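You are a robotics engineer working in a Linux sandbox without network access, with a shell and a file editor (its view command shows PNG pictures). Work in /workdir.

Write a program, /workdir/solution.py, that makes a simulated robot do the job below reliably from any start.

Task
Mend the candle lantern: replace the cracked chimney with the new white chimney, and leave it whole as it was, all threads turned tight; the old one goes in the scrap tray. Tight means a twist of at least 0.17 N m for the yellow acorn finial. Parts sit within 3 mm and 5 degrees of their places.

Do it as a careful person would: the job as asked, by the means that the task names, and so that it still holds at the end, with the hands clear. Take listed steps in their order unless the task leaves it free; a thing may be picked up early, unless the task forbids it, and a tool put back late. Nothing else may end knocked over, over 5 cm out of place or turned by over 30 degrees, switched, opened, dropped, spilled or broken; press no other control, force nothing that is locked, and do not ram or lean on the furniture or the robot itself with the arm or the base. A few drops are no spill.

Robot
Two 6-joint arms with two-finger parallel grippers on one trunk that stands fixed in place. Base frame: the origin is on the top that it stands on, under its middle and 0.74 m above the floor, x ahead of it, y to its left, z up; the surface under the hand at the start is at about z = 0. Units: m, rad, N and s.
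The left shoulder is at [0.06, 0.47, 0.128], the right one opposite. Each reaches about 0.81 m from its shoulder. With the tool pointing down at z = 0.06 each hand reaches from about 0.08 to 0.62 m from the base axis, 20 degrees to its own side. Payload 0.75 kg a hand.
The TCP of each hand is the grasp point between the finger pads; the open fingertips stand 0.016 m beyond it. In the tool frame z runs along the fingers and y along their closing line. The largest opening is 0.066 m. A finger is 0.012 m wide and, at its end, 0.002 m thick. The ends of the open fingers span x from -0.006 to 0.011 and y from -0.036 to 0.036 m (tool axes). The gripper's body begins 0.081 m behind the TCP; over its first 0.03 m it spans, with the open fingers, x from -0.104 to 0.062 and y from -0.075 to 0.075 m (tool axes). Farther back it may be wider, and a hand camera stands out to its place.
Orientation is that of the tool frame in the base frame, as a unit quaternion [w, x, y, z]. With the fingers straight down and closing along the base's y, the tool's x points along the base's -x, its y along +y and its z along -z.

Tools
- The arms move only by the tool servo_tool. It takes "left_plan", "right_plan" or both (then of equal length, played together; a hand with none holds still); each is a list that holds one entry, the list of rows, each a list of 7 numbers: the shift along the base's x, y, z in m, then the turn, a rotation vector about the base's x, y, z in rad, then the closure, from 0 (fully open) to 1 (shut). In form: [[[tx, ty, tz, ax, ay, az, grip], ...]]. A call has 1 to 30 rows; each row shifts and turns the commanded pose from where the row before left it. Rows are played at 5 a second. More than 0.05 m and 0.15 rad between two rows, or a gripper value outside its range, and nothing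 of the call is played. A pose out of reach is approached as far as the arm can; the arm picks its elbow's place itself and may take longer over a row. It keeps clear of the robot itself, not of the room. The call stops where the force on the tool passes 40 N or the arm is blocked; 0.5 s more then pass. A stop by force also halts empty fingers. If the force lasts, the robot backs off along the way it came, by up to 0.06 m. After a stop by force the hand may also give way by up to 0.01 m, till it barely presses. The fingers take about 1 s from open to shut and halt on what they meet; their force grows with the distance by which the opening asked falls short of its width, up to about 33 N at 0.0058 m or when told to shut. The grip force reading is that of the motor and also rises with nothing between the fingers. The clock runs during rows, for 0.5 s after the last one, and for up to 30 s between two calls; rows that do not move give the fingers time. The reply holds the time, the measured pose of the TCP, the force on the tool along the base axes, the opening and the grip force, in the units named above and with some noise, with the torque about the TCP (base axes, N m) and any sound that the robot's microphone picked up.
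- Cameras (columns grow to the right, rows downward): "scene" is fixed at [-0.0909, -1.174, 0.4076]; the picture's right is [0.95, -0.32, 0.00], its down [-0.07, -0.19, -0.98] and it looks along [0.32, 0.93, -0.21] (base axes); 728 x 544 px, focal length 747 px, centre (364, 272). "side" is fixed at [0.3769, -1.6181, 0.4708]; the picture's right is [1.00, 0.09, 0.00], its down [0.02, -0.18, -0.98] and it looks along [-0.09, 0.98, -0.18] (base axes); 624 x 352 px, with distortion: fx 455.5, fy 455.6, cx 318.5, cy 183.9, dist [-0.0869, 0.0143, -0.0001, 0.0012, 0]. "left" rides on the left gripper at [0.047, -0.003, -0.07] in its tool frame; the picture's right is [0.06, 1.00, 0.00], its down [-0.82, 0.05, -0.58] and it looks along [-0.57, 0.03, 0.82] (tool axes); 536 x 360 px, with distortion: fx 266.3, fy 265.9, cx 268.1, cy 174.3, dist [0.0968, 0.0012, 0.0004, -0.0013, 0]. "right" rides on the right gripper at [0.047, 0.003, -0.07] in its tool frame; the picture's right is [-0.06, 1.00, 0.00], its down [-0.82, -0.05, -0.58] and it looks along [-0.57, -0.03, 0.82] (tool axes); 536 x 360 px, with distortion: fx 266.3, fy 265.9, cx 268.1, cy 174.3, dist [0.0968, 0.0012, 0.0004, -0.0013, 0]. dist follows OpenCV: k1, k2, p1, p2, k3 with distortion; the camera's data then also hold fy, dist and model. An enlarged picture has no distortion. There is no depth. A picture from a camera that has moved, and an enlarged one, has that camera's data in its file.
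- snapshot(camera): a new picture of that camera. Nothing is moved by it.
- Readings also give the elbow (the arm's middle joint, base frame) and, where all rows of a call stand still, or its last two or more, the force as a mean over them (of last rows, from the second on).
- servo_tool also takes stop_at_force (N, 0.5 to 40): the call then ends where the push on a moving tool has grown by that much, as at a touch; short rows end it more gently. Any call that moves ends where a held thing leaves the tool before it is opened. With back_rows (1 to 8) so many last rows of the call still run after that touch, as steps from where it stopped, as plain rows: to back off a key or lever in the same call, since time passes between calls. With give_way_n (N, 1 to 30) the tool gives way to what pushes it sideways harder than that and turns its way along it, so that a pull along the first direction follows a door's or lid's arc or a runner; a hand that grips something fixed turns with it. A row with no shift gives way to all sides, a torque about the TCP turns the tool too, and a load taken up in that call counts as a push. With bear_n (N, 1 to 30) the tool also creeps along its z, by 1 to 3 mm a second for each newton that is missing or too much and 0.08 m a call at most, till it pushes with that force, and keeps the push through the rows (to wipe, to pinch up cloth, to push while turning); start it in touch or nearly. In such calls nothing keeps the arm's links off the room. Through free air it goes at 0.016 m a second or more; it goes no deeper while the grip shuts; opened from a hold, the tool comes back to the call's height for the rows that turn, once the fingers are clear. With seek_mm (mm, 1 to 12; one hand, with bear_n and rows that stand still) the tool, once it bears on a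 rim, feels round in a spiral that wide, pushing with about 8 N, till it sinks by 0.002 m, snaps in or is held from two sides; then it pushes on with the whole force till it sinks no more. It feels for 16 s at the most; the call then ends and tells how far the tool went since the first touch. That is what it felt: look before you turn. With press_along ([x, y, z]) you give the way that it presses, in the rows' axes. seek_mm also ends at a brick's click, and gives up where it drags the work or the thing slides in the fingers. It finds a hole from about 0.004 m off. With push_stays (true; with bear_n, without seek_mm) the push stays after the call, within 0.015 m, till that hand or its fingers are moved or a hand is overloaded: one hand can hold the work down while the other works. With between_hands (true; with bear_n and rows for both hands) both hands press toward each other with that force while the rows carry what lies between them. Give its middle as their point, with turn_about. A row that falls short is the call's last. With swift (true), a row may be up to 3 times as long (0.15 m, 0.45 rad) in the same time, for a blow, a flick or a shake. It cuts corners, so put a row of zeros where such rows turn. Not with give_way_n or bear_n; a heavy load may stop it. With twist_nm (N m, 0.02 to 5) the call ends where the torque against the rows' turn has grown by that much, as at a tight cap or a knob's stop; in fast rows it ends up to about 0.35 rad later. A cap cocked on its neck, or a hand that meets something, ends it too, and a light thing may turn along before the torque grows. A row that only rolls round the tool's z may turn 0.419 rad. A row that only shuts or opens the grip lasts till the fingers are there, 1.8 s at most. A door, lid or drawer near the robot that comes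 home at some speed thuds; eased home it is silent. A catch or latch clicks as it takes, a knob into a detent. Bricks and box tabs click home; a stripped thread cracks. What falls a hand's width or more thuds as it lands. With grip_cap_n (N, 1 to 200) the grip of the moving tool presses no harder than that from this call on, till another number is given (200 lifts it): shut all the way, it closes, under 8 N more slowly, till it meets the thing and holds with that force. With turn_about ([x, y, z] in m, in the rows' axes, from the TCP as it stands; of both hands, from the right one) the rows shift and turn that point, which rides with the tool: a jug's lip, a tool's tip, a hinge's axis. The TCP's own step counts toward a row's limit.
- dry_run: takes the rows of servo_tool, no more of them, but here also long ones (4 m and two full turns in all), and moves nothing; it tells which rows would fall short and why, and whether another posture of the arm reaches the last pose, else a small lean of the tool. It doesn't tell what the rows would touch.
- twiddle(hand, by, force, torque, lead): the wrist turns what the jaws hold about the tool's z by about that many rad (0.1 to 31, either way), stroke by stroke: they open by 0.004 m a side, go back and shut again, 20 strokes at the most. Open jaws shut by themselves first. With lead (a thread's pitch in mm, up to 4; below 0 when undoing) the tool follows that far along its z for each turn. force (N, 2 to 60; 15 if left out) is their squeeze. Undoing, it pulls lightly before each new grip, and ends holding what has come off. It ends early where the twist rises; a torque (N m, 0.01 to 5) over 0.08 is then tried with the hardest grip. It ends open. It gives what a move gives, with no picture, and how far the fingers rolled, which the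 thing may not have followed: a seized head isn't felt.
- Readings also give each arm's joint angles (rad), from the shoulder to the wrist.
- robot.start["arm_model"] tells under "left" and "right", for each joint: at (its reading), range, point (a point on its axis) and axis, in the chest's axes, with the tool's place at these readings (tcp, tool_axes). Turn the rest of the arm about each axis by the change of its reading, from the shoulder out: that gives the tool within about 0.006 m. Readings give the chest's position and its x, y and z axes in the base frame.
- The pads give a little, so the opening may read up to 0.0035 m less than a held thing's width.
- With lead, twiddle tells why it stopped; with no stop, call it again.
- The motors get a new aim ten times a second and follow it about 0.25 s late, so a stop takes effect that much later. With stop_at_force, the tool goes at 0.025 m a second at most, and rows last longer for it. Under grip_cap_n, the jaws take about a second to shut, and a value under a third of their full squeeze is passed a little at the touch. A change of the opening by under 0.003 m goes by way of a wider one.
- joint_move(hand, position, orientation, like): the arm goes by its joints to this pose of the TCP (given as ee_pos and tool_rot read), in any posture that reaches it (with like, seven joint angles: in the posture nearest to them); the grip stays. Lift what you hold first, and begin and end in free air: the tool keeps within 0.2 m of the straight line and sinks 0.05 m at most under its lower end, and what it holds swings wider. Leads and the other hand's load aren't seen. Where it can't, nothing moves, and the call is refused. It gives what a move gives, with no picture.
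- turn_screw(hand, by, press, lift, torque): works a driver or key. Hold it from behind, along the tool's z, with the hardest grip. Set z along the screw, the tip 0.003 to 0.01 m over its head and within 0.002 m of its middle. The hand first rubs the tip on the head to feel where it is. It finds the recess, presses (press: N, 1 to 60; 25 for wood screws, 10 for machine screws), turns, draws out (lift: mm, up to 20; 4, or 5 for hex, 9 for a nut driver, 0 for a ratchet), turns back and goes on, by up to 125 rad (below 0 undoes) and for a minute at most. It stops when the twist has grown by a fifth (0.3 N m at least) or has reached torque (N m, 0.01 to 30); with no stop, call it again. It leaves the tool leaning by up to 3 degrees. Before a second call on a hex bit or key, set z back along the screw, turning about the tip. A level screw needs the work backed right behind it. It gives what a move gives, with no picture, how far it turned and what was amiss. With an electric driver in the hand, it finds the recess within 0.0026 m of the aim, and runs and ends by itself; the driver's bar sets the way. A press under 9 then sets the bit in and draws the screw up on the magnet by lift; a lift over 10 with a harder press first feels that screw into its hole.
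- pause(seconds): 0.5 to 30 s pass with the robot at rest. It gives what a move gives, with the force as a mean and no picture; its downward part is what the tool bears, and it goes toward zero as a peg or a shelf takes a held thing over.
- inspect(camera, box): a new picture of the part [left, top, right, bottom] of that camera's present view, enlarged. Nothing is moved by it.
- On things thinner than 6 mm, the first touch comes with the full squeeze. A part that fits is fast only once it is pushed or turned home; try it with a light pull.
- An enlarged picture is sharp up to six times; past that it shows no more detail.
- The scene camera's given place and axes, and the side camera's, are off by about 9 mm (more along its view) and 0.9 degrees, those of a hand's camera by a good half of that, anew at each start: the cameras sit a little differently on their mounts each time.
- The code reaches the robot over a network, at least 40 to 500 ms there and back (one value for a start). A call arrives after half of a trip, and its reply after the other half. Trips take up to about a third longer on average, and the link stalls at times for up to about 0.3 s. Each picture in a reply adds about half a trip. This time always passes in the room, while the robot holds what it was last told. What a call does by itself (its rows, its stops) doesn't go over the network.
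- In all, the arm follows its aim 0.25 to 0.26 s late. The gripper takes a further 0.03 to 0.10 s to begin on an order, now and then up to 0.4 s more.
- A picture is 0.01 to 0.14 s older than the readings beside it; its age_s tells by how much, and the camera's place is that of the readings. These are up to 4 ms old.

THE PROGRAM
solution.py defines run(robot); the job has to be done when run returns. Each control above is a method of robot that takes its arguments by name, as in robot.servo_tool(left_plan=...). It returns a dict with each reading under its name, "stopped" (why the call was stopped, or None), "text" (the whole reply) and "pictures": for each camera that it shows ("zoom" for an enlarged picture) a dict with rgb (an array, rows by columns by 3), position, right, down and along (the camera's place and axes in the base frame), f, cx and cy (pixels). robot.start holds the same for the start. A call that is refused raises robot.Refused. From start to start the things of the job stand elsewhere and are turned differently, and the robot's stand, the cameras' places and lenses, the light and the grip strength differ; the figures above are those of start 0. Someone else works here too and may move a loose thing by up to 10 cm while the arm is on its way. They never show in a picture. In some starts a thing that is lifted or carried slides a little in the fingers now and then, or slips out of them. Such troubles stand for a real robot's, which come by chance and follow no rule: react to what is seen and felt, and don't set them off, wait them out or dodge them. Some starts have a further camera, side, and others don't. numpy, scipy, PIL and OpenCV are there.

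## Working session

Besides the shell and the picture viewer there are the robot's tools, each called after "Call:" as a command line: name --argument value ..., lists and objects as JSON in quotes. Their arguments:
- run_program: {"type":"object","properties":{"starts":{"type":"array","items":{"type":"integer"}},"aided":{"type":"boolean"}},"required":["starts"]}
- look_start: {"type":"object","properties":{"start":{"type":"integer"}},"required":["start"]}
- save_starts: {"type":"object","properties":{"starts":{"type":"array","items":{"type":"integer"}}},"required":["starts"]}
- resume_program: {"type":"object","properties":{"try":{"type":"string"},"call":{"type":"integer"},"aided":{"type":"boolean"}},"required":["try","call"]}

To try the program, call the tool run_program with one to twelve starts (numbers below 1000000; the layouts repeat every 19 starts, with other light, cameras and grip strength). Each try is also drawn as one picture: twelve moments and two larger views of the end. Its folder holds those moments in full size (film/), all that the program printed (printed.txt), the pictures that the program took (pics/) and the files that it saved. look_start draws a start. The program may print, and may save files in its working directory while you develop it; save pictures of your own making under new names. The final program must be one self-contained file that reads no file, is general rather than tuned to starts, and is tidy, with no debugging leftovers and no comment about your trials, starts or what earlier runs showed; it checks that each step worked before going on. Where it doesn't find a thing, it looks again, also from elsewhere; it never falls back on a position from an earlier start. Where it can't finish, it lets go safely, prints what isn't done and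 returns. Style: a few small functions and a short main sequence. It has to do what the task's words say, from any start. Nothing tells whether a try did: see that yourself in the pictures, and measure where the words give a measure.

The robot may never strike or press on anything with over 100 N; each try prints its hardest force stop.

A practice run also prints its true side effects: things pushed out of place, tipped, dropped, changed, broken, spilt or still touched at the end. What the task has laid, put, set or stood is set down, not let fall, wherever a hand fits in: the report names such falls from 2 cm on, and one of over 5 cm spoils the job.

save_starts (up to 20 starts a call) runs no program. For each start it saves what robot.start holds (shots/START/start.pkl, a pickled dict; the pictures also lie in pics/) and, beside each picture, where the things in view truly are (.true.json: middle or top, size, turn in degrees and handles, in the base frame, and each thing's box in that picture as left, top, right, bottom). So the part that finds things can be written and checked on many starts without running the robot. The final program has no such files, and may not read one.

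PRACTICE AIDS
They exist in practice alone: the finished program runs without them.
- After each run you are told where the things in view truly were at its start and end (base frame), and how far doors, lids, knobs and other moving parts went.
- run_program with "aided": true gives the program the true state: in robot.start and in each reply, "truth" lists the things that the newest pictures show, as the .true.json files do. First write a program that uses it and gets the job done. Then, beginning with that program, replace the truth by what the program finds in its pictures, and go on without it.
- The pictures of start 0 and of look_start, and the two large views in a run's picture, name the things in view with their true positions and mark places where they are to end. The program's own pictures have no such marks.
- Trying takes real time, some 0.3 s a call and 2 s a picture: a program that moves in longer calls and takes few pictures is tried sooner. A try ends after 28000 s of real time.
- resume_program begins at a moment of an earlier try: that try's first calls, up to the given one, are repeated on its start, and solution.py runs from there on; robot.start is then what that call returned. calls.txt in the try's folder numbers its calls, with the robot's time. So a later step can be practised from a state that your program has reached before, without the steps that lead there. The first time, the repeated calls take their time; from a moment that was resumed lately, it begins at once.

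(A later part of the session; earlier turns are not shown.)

Call:
run_program --starts '[3,39,47,54,45,50,52,40]' --aided true

```text
start 3: the program ran to its end; ended at 1538 s after 791 calls; force stops 0; side effects: none; picture: runs/033_start3/film.png
truly, at the start (base frame, m): black candle lantern middle [0.224, 0.008, 0.084], turned -80.0 degrees; white chimney middle [0.38, 0.114, 0.062], turned 176.0 degrees; round lantern roof middle [0.224, 0.008, 0.189], turned -80.0 degrees; yellow acorn finial middle [0.285, 0.02, 0.175], turned -80.0 degrees; yellow acorn finial middle [0.184, 0.056, 0.175], turned -80.0 degrees; yellow acorn finial middle [0.203, -0.05, 0.175], turned -80.0 degrees; cracked chimney middle [0.224, 0.008, 0.086], turned -80.0 degrees; scrap tray top [0.325, -0.29, 0.004], turned -90.0 degrees; black dowel leg middle [0.301, 0.564, 0.048], turned -90.0 degrees; red drilled plinth middle [0.335, 0.4, 0.02], turned -90.0 degrees; woolly sheep body middle [0.405, 0.595, 0.03], turned -90.0 degrees; finished sample sheep middle [0.565, 0.42, 0.097], turned -102.0 degrees; black dowel leg middle [0.301, 0.616, 0.048], turned -90.0 degrees; black dowel leg middle [0.249, 0.564, 0.048], turned -90.0 degrees; scrap tray middle [0.325, -0.29, 0.015], turned -90.0 degrees; black dowel leg middle [0.249, 0.616, 0.048], turned -90.0 degrees
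truly, at the end (base frame, m): black candle lantern middle [0.228, 0.005, 0.084], turned -82.0 degrees; white chimney middle [0.228, 0.005, 0.086], turned 157.0 degrees; round lantern roof middle [0.228, 0.005, 0.189], turned -82.0 degrees; yellow acorn finial middle [0.289, 0.014, 0.175], turned 76.0 degrees; yellow acorn finial middle [0.19, 0.054, 0.175], turned 69.0 degrees; yellow acorn finial middle [0.204, -0.052, 0.175], turned 60.0 degrees; cracked chimney middle [0.324, -0.289, 0.066], turned -114.0 degrees; scrap tray top [0.325, -0.29, 0.004], turned -90.0 degrees; black dowel leg middle [0.301, 0.564, 0.048], turned -90.0 degrees; black dowel leg middle [0.249, 0.564, 0.048], turned -90.0 degrees; red drilled plinth middle [0.335, 0.4, 0.02], turned -90.0 degrees; black dowel leg middle [0.301, 0.616, 0.048], turned -90.0 degrees; black dowel leg middle [0.249, 0.616, 0.048], turned -90.0 degrees; woolly sheep body middle [0.405, 0.595, 0.03], turned -90.0 degrees; scrap tray middle [0.325, -0.29, 0.015], turned -90.0 degrees; black sheep head middle [0.26, 0.242, 0.041], turned -90.0 degrees

start 39: the program ran to its end; ended at 1760 s after 826 calls; force stops 0; side effects: none; picture: runs/033_start39/film.png
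truly, at the start (base frame, m): black candle lantern middle [0.337, 0.063, 0.084], turned -99.0 degrees; white chimney middle [0.144, 0.006, 0.062], turned 163.0 degrees; round lantern roof middle [0.337, 0.063, 0.189], turned -99.0 degrees; yellow acorn finial middle [0.398, 0.053, 0.175], turned -99.0 degrees; yellow acorn finial middle [0.315, 0.121, 0.175], turned -99.0 degrees; yellow acorn finial middle [0.297, 0.015, 0.175], turned -99.0 degrees; cracked chimney middle [0.337, 0.063, 0.086], turned -99.0 degrees; scrap tray top [0.275, -0.29, 0.004], turned -90.0 degrees; wooden crow middle [0.3, 0.224, 0.041], turned -90.0 degrees; black sheep head middle [0.21, 0.242, 0.041], turned -90.0 degrees; scrap tray middle [0.275, -0.29, 0.015], turned -90.0 degrees; leaflet middle [0.555, -0.051, 0.133], turned -87.0 degrees; red drilled plinth middle [0.285, 0.4, 0.02], turned -90.0 degrees
truly, at the end (base frame, m): black candle lantern middle [0.317, 0.073, 0.084], turned -99.0 degrees; white chimney middle [0.318, 0.073, 0.086], turned -177.0 degrees; round lantern roof middle [0.317, 0.072, 0.189], turned -99.0 degrees; yellow acorn finial middle [0.378, 0.063, 0.175], turned 55.0 degrees; yellow acorn finial middle [0.295, 0.131, 0.175], turned 53.0 degrees; yellow acorn finial middle [0.278, 0.025, 0.175], turned 43.0 degrees; cracked chimney middle [0.277, -0.288, 0.066], turned -109.0 degrees; scrap tray top [0.275, -0.29, 0.004], turned -90.0 degrees; black dowel leg middle [0.251, 0.564, 0.048], turned -90.0 degrees; red drilled plinth middle [0.285, 0.4, 0.02], turned -90.0 degrees; black dowel leg middle [0.199, 0.564, 0.048], turned -90.0 degrees; black dowel leg middle [0.251, 0.616, 0.048], turned -90.0 degrees; woolly sheep body middle [0.355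, 0.595, 0.03], turned -90.0 degrees; finished sample sheep middle [0.515, 0.42, 0.097], turned -102.0 degrees; scrap tray middle [0.275, -0.29, 0.015], turned -90.0 degrees; wooden crow middle [0.3, 0.224, 0.041], turned -90.0 degrees

start 47: the program ran to its end; ended at 1552 s after 815 calls; force stops 0; side effects: none; picture: runs/033_start47/film.png
truly, at the start (base frame, m): black candle lantern middle [0.266, 0.038, 0.084], turned -13.0 degrees; white chimney middle [0.337, -0.137, 0.062], turned 66.0 degrees; round lantern roof middle [0.266, 0.038, 0.189], turned -13.0 degrees; yellow acorn finial middle [0.28, 0.099, 0.175], turned -13.0 degrees; yellow acorn finial middle [0.206, 0.02, 0.175], turned -13.0 degrees; yellow acorn finial middle [0.311, -0.004, 0.175], turned -13.0 degrees; cracked chimney middle [0.266, 0.038, 0.086], turned -13.0 degrees; scrap tray top [0.275, -0.29, 0.004], turned -90.0 degrees; wooden crow middle [0.3, 0.224, 0.041], turned -90.0 degrees; black sheep head middle [0.21, 0.242, 0.041], turned -90.0 degrees; scrap tray middle [0.275, -0.29, 0.015], turned -90.0 degrees; leaflet middle [0.564, -0.136, 0.133], turned -86.0 degrees; red drilled plinth middle [0.285, 0.4, 0.02], turned -90.0 degrees
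truly, at the end (base frame, m): black candle lantern middle [0.253, 0.021, 0.084], turned -10.0 degrees; white chimney middle [0.252, 0.022, 0.086], turned 85.0 degrees; round lantern roof middle [0.254, 0.021, 0.189], turned -10.0 degrees; yellow acorn finial middle [0.264, 0.082, 0.175], turned 141.0 degrees; yellow acorn finial middle [0.195, 0.0, 0.175], turned 31.0 degrees; yellow acorn finial middle [0.3, -0.018, 0.175], turned 141.0 degrees; cracked chimney middle [0.275, -0.291, 0.066], turned -50.0 degrees; scrap tray top [0.275, -0.29, 0.004], turned -90.0 degrees; black dowel leg middle [0.251, 0.564, 0.048], turned -90.0 degrees; black dowel leg middle [0.199, 0.564, 0.048], turned -90.0 degrees; red drilled plinth middle [0.285, 0.4, 0.02], turned -90.0 degrees; black dowel leg middle [0.251, 0.616, 0.048], turned -90.0 degrees; woolly sheep body middle [0.355, 0.595, 0.03], turned -90.0 degrees; black dowel leg middle [0.199, 0.616, 0.048], turned -90.0 degrees; finished sample sheep middle [0.515, 0.42, 0.097], turned -102.0 degrees; scrap tray middle [0.275, -0.29, 0.015], turned -90.0 degrees

start 54: the program ran to its end; ended at 1614 s after 823 calls; force stops 0; side effects: none; picture: runs/033_start54/film.png
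truly, at the start (base frame, m): black candle lantern middle [0.389, -0.061, 0.084], turned -92.0 degrees; white chimney middle [0.246, -0.089, 0.062], turned 14.0 degrees; round lantern roof middle [0.389, -0.061, 0.189], turned -92.0 degrees; yellow acorn finial middle [0.451, -0.063, 0.175], turned -92.0 degrees; yellow acorn finial middle [0.359, -0.006, 0.175], turned -92.0 degrees; yellow acorn finial middle [0.356, -0.114, 0.175], turned -92.0 degrees; cracked chimney middle [0.389, -0.061, 0.086], turned -92.0 degrees; scrap tray top [0.325, -0.34, 0.004], turned -90.0 degrees; black dowel leg middle [0.301, 0.514, 0.048], turned -90.0 degrees; woolly sheep body middle [0.405, 0.545, 0.03], turned -90.0 degrees; black dowel leg middle [0.301, 0.566, 0.048], turned -90.0 degrees; black dowel leg middle [0.249, 0.514, 0.048], turned -90.0 degrees; black dowel leg middle [0.249, 0.566, 0.048], turned -90.0 degrees; red drilled plinth middle [0.335, 0.35, 0.02], turned -90.0 degrees; finished sample sheep middle [0.565, 0.37, 0.097], turned -102.0 degrees; scrap tray middle [0.325, -0.34, 0.015], turned -90.0 degrees
truly, at the end (base frame, m): black candle lantern middle [0.374, -0.143, 0.084], turned -94.0 degrees; white chimney middle [0.375, -0.142, 0.086], turned -5.0 degrees; round lantern roof middle [0.374, -0.143, 0.189], turned -93.0 degrees; yellow acorn finial middle [0.435, -0.147, 0.175], turned 60.0 degrees; yellow acorn finial middle [0.094, -0.158, 0.016], turned -82.0 degrees; yellow acorn finial middle [0.145, -0.197, 0.016], turned -65.0 degrees; cracked chimney middle [0.327, -0.339, 0.066], turned -125.0 degrees; scrap tray top [0.325, -0.34, 0.004], turned -90.0 degrees; black dowel leg middle [0.301, 0.514, 0.048], turned -90.0 degrees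; black dowel leg middle [0.249, 0.514, 0.048], turned -90.0 degrees; black dowel leg middle [0.301, 0.566, 0.048], turned -90.0 degrees; black dowel leg middle [0.249, 0.566, 0.048], turned -90.0 degrees; woolly sheep body middle [0.405, 0.545, 0.03], turned -90.0 degrees; red drilled plinth middle [0.335, 0.35, 0.02], turned -90.0 degrees; finished sample sheep middle [0.565, 0.37, 0.097], turned -102.0 degrees; black sheep head middle [0.26, 0.192, 0.041], turned -90.0 degrees
screw_on: a stud is not to be seen
screw_on: a stud is not to be seen
screw_on: a stud is not to be seen
screw_on: a stud is not to be seen
screw_on: a stud is not to be seen
lution.py", line 1131, in start_thread
    place = sight_stud(arm, place, facing)
  File "solution.py", line 1307, in g
    try: r=f(*a,**k)
           ~^^^^^^^^
  File "solution.py", line 1116, in sight_stud
    raise Trouble('a stud is not to be seen')
<run_path>.Trouble: a stud is not to be seen

start 45: the program ran to its end; ended at 1312 s after 695 calls; force stops 1, the hardest at 40 N; side effects: none; picture: runs/033_start45/film.png
truly, at the start (base frame, m): black candle lantern middle [0.382, -0.128, 0.084], turned -108.0 degrees; white chimney middle [0.216, -0.233, 0.062], turned -7.0 degrees; round lantern roof middle [0.382, -0.128, 0.189], turned -108.0 degrees; yellow acorn finial middle [0.441, -0.147, 0.175], turned -108.0 degrees; yellow acorn finial middle [0.37, -0.067, 0.175], turned -108.0 degrees; yellow acorn finial middle [0.336, -0.169, 0.175], turned -108.0 degrees; cracked chimney middle [0.382, -0.128, 0.086], turned -108.0 degrees; scrap tray top [0.325, -0.39, 0.004], turned -90.0 degrees; black dowel leg middle [0.301, 0.464, 0.048], turned -90.0 degrees; woolly sheep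 body middle [0.405, 0.495, 0.03], turned -90.0 degrees; black dowel leg middle [0.301, 0.516, 0.048], turned -90.0 degrees; black dowel leg middle [0.249, 0.464, 0.048], turned -90.0 degrees; black dowel leg middle [0.249, 0.516, 0.048], turned -90.0 degrees; scrap tray middle [0.325, -0.39, 0.015], turned -90.0 degrees; finished sample sheep middle [0.565, 0.32, 0.097], turned -102.0 degrees; red drilled plinth middle [0.335, 0.3, 0.02], turned -90.0 degrees
truly, at the end (base frame, m): black candle lantern middle [0.411, -0.125, 0.084], turned -162.0 degrees; white chimney middle [0.412, -0.125, 0.086], turned -67.0 degrees; round lantern roof middle [0.412, -0.125, 0.189], turned -162.0 degrees; yellow acorn finial middle [0.43, -0.184, 0.176], turned -4.0 degrees; yellow acorn finial middle [0.395, -0.092, 0.173], turned -69.0 degrees; yellow acorn finial middle [0.173, 0.054, 0.016], turned -85.0 degrees; cracked chimney middle [0.325, -0.389, 0.066], turned -133.0 degrees; scrap tray top [0.325, -0.39, 0.004], turned -90.0 degrees; black dowel leg middle [0.301, 0.464, 0.048], turned -90.0 degrees; black dowel leg middle [0.301, 0.516, 0.048], turned -90.0 degrees; black dowel leg middle [0.249, 0.464, 0.048], turned -90.0 degrees; black dowel leg middle [0.249, 0.516, 0.048], turned -90.0 degrees; leaflet middle [0.618, -0.216, 0.133], turned -90.0 degrees; woolly sheep body middle [0.405, 0.495, 0.03], turned -90.0 degrees; wooden crow middle [0.35, 0.124, 0.041], turned -90.0 degrees; red drilled plinth middle [0.335, 0.3, 0.02], turned -90.0 degrees
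screw_on: a stud is not to be seen
screw_on: the finial slipped from the right hand
screw_on: the finial is not where it was
screw_on: the finial is not where it was
screw_on: the finial is not where it was
screw_on: the finial is not where it was
line 901, in approach
    refine(arm, thing)
    ~~~~~~^^^^^^^^^^^^
  File "solution.py", line 1307, in g
    try: r=f(*a,**k)
           ~^^^^^^^^
  File "solution.py", line 862, in refine
    raise Trouble(f'the {thing.name} is not where it was')
<run_path>.Trouble: the finial is not where it was

start 50: the program ran to its end; ended at 1573 s after 766 calls; force stops 0; side effects: none; picture: runs/033_start50/film.png
truly, at the start (base frame, m): black candle lantern middle [0.179, -0.088, 0.084], turned -143.0 degrees; white chimney middle [0.428, -0.126, 0.062], turned -58.0 degrees; round lantern roof middle [0.179, -0.088, 0.189], turned -143.0 degrees; yellow acorn finial middle [0.216, -0.138, 0.175], turned -143.0 degrees; yellow acorn finial middle [0.203, -0.031, 0.175], turned -143.0 degrees; yellow acorn finial middle [0.117, -0.096, 0.175], turned -143.0 degrees; scrap tray top [0.325, -0.34, 0.004], turned -90.0 degrees; black dowel leg middle [0.301, 0.514, 0.048], turned -90.0 degrees; woolly sheep body middle [0.405, 0.545, 0.03], turned -90.0 degrees; black dowel leg middle [0.301, 0.566, 0.048], turned -90.0 degrees; black dowel leg middle [0.249, 0.514, 0.048], turned -90.0 degrees; scrap tray middle [0.325, -0.34, 0.015], turned -90.0 degrees; black dowel leg middle [0.249, 0.566, 0.048], turned -90.0 degrees; red drilled plinth middle [0.335, 0.35, 0.02], turned -90.0 degrees; finished sample sheep middle [0.565, 0.37, 0.097], turned -102.0 degrees; wooden crow middle [0.35, 0.174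, 0.041], turned -90.0 degrees
truly, at the end (base frame, m): black candle lantern middle [0.17, -0.044, 0.084], turned -136.0 degrees; white chimney middle [0.17, -0.044, 0.086], turned -24.0 degrees; round lantern roof middle [0.17, -0.043, 0.189], turned -136.0 degrees; yellow acorn finial middle [0.213, -0.089, 0.175], turned 1.0 degrees; yellow acorn finial middle [0.187, 0.016, 0.175], turned 10.0 degrees; yellow acorn finial middle [0.11, -0.059, 0.175], turned 8.0 degrees; cracked chimney middle [0.325, -0.339, 0.066], turned 176.0 degrees; scrap tray top [0.325, -0.34, 0.004], turned -90.0 degrees; black dowel leg middle [0.301, 0.514, 0.048], turned -90.0 degrees; black dowel leg middle [0.249, 0.514, 0.048], turned -90.0 degrees; black dowel leg middle [0.301, 0.566, 0.048], turned -90.0 degrees; black dowel leg middle [0.249, 0.566, 0.048], turned -90.0 degrees; woolly sheep body middle [0.405, 0.545, 0.03], turned -90.0 degrees; red drilled plinth middle [0.335, 0.35, 0.02], turned -90.0 degrees; scrap tray middle [0.325, -0.34, 0.015], turned -90.0 degrees; finished sample sheep middle [0.565, 0.37, 0.097], turned -102.0 degrees
screw_on: the finial is not where it was
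screw_on: the finial is not where it was

start 52: the program ran to its end; ended at 1594 s after 797 calls; force stops 0; side effects: none; picture: runs/033_start52/film.png
truly, at the start (base frame, m): black candle lantern middle [0.259, -0.071, 0.084], turned -107.0 degrees; white chimney middle [0.436, -0.043, 0.062], turned 113.0 degrees; round lantern roof middle [0.259, -0.071, 0.189], turned -107.0 degrees; yellow acorn finial middle [0.319, -0.089, 0.175], turned -107.0 degrees; yellow acorn finial middle [0.245, -0.011, 0.175], turned -107.0 degrees; yellow acorn finial middle [0.214, -0.114, 0.175], turned -107.0 degrees; cracked chimney middle [0.259, -0.071, 0.086], turned -107.0 degrees; scrap tray top [0.294, -0.337, 0.004], turned 105.0 degrees; black dowel leg middle [0.301, 0.464, 0.048], turned -90.0 degrees; woolly sheep body middle [0.405, 0.495, 0.03], turned -90.0 degrees; scrap tray middle [0.294, -0.337, 0.015], turned 105.0 degrees; red drilled plinth middle [0.335, 0.3, 0.02], turned -90.0 degrees; finished sample sheep middle [0.565, 0.32, 0.097], turned -102.0 degrees; leaflet middle [0.609, -0.131, 0.133], turned -85.0 degrees; wooden crow middle [0.35, 0.124, 0.041], turned -90.0 degrees; black sheep head middle [0.26, 0.142, 0.041], turned -90.0 degrees
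truly, at the end (base frame, m): black candle lantern middle [0.255, -0.078, 0.084], turned -101.0 degrees; white chimney middle [0.256, -0.077, 0.086], turned 128.0 degrees; round lantern roof middle [0.255, -0.077, 0.189], turned -101.0 degrees; yellow acorn finial middle [0.316, -0.09, 0.175], turned 49.0 degrees; yellow acorn finial middle [0.118, -0.225, 0.016], turned -117.0 degrees; yellow acorn finial middle [0.166, -0.249, 0.016], turned -129.0 degrees; cracked chimney middle [0.293, -0.337, 0.066], turned -121.0 degrees; scrap tray top [0.294, -0.337, 0.004], turned 105.0 degrees; black dowel leg middle [0.301, 0.464, 0.048], turned -90.0 degrees; black dowel leg middle [0.249, 0.464, 0.048], turned -90.0 degrees; woolly sheep body middle [0.405, 0.495, 0.03], turned -90.0 degrees; scrap tray middle [0.294, -0.337, 0.015], turned 105.0 degrees; red drilled plinth middle [0.335, 0.3, 0.02], turned -90.0 degrees; finished sample sheep middle [0.565, 0.32, 0.097], turned -102.0 degrees; black sheep head middle [0.26, 0.142, 0.041], turned -90.0 degrees; wooden crow middle [0.35, 0.124, 0.041], turned -90.0 degrees
screw_on: a stud is not to be seen
screw_on: a stud is not to be seen
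screw_on: a stud is not to be seen
screw_on: a stud is not to be seen
screw_on: a stud is not to be seen
lution.py", line 1131, in start_thread
    place = sight_stud(arm, place, facing)
  File "solution.py", line 1307, in g
    try: r=f(*a,**k)
           ~^^^^^^^^
  File "solution.py", line 1116, in sight_stud
    raise Trouble('a stud is not to be seen')
<run_path>.Trouble: a stud is not to be seen

start 40: the program ran to its end; ended at 1748 s after 785 calls; force stops 0; side effects: none; picture: runs/033_start40/film.png
truly, at the start (base frame, m): black candle lantern middle [0.234, -0.001, 0.084], turned -72.0 degrees; white chimney middle [0.386, 0.05, 0.062], turned 11.0 degrees; round lantern roof middle [0.234, -0.001, 0.189], turned -72.0 degrees; yellow acorn finial middle [0.293, 0.019, 0.175], turned -72.0 degrees; yellow acorn finial middle [0.188, 0.041, 0.175], turned -72.0 degrees; yellow acorn finial middle [0.221, -0.061, 0.175], turned -72.0 degrees; cracked chimney middle [0.234, -0.001, 0.086], turned -72.0 degrees; scrap tray top [0.325, -0.34, 0.004], turned -90.0 degrees; black dowel leg middle [0.301, 0.514, 0.048], turned -90.0 degrees; woolly sheep body middle [0.405, 0.545, 0.03], turned -90.0 degrees; black dowel leg middle [0.301, 0.566, 0.048], turned -90.0 degrees; black dowel leg middle [0.249, 0.514, 0.048], turned -90.0 degrees; red drilled plinth middle [0.335, 0.35, 0.02], turned -90.0 degrees; finished sample sheep middle [0.565, 0.37, 0.097], turned -102.0 degrees; scrap tray middle [0.325, -0.34, 0.015], turned -90.0 degrees; leaflet middle [0.601, -0.105, 0.133], turned -94.0 degrees
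truly, at the end (base frame, m): black candle lantern middle [0.237, 0.0, 0.084], turned -75.0 degrees; white chimney middle [0.237, 0.0, 0.086], turned -10.0 degrees; round lantern roof middle [0.236, -0.001, 0.189], turned -75.0 degrees; yellow acorn finial middle [0.296, 0.016, 0.175], turned 78.0 degrees; yellow acorn finial middle [0.192, 0.044, 0.175], turned 66.0 degrees; yellow acorn finial middle [0.221, -0.06, 0.175], turned 62.0 degrees; cracked chimney middle [0.324, -0.339, 0.066], turned -122.0 degrees; scrap tray top [0.325, -0.34, 0.004], turned -90.0 degrees; black dowel leg middle [0.301, 0.514, 0.048], turned -90.0 degrees; black dowel leg middle [0.249, 0.514, 0.048], turned -90.0 degrees; black dowel leg middle [0.301, 0.566, 0.048], turned -90.0 degrees; woolly sheep body middle [0.405, 0.545, 0.03], turned -90.0 degrees; red drilled plinth middle [0.335, 0.35, 0.02], turned -90.0 degrees; scrap tray middle [0.325, -0.34, 0.015], turned -90.0 degrees; finished sample sheep middle [0.565, 0.37, 0.097], turned -102.0 degrees; black sheep head middle [0.26, 0.192, 0.041], turned -90.0 degrees
```

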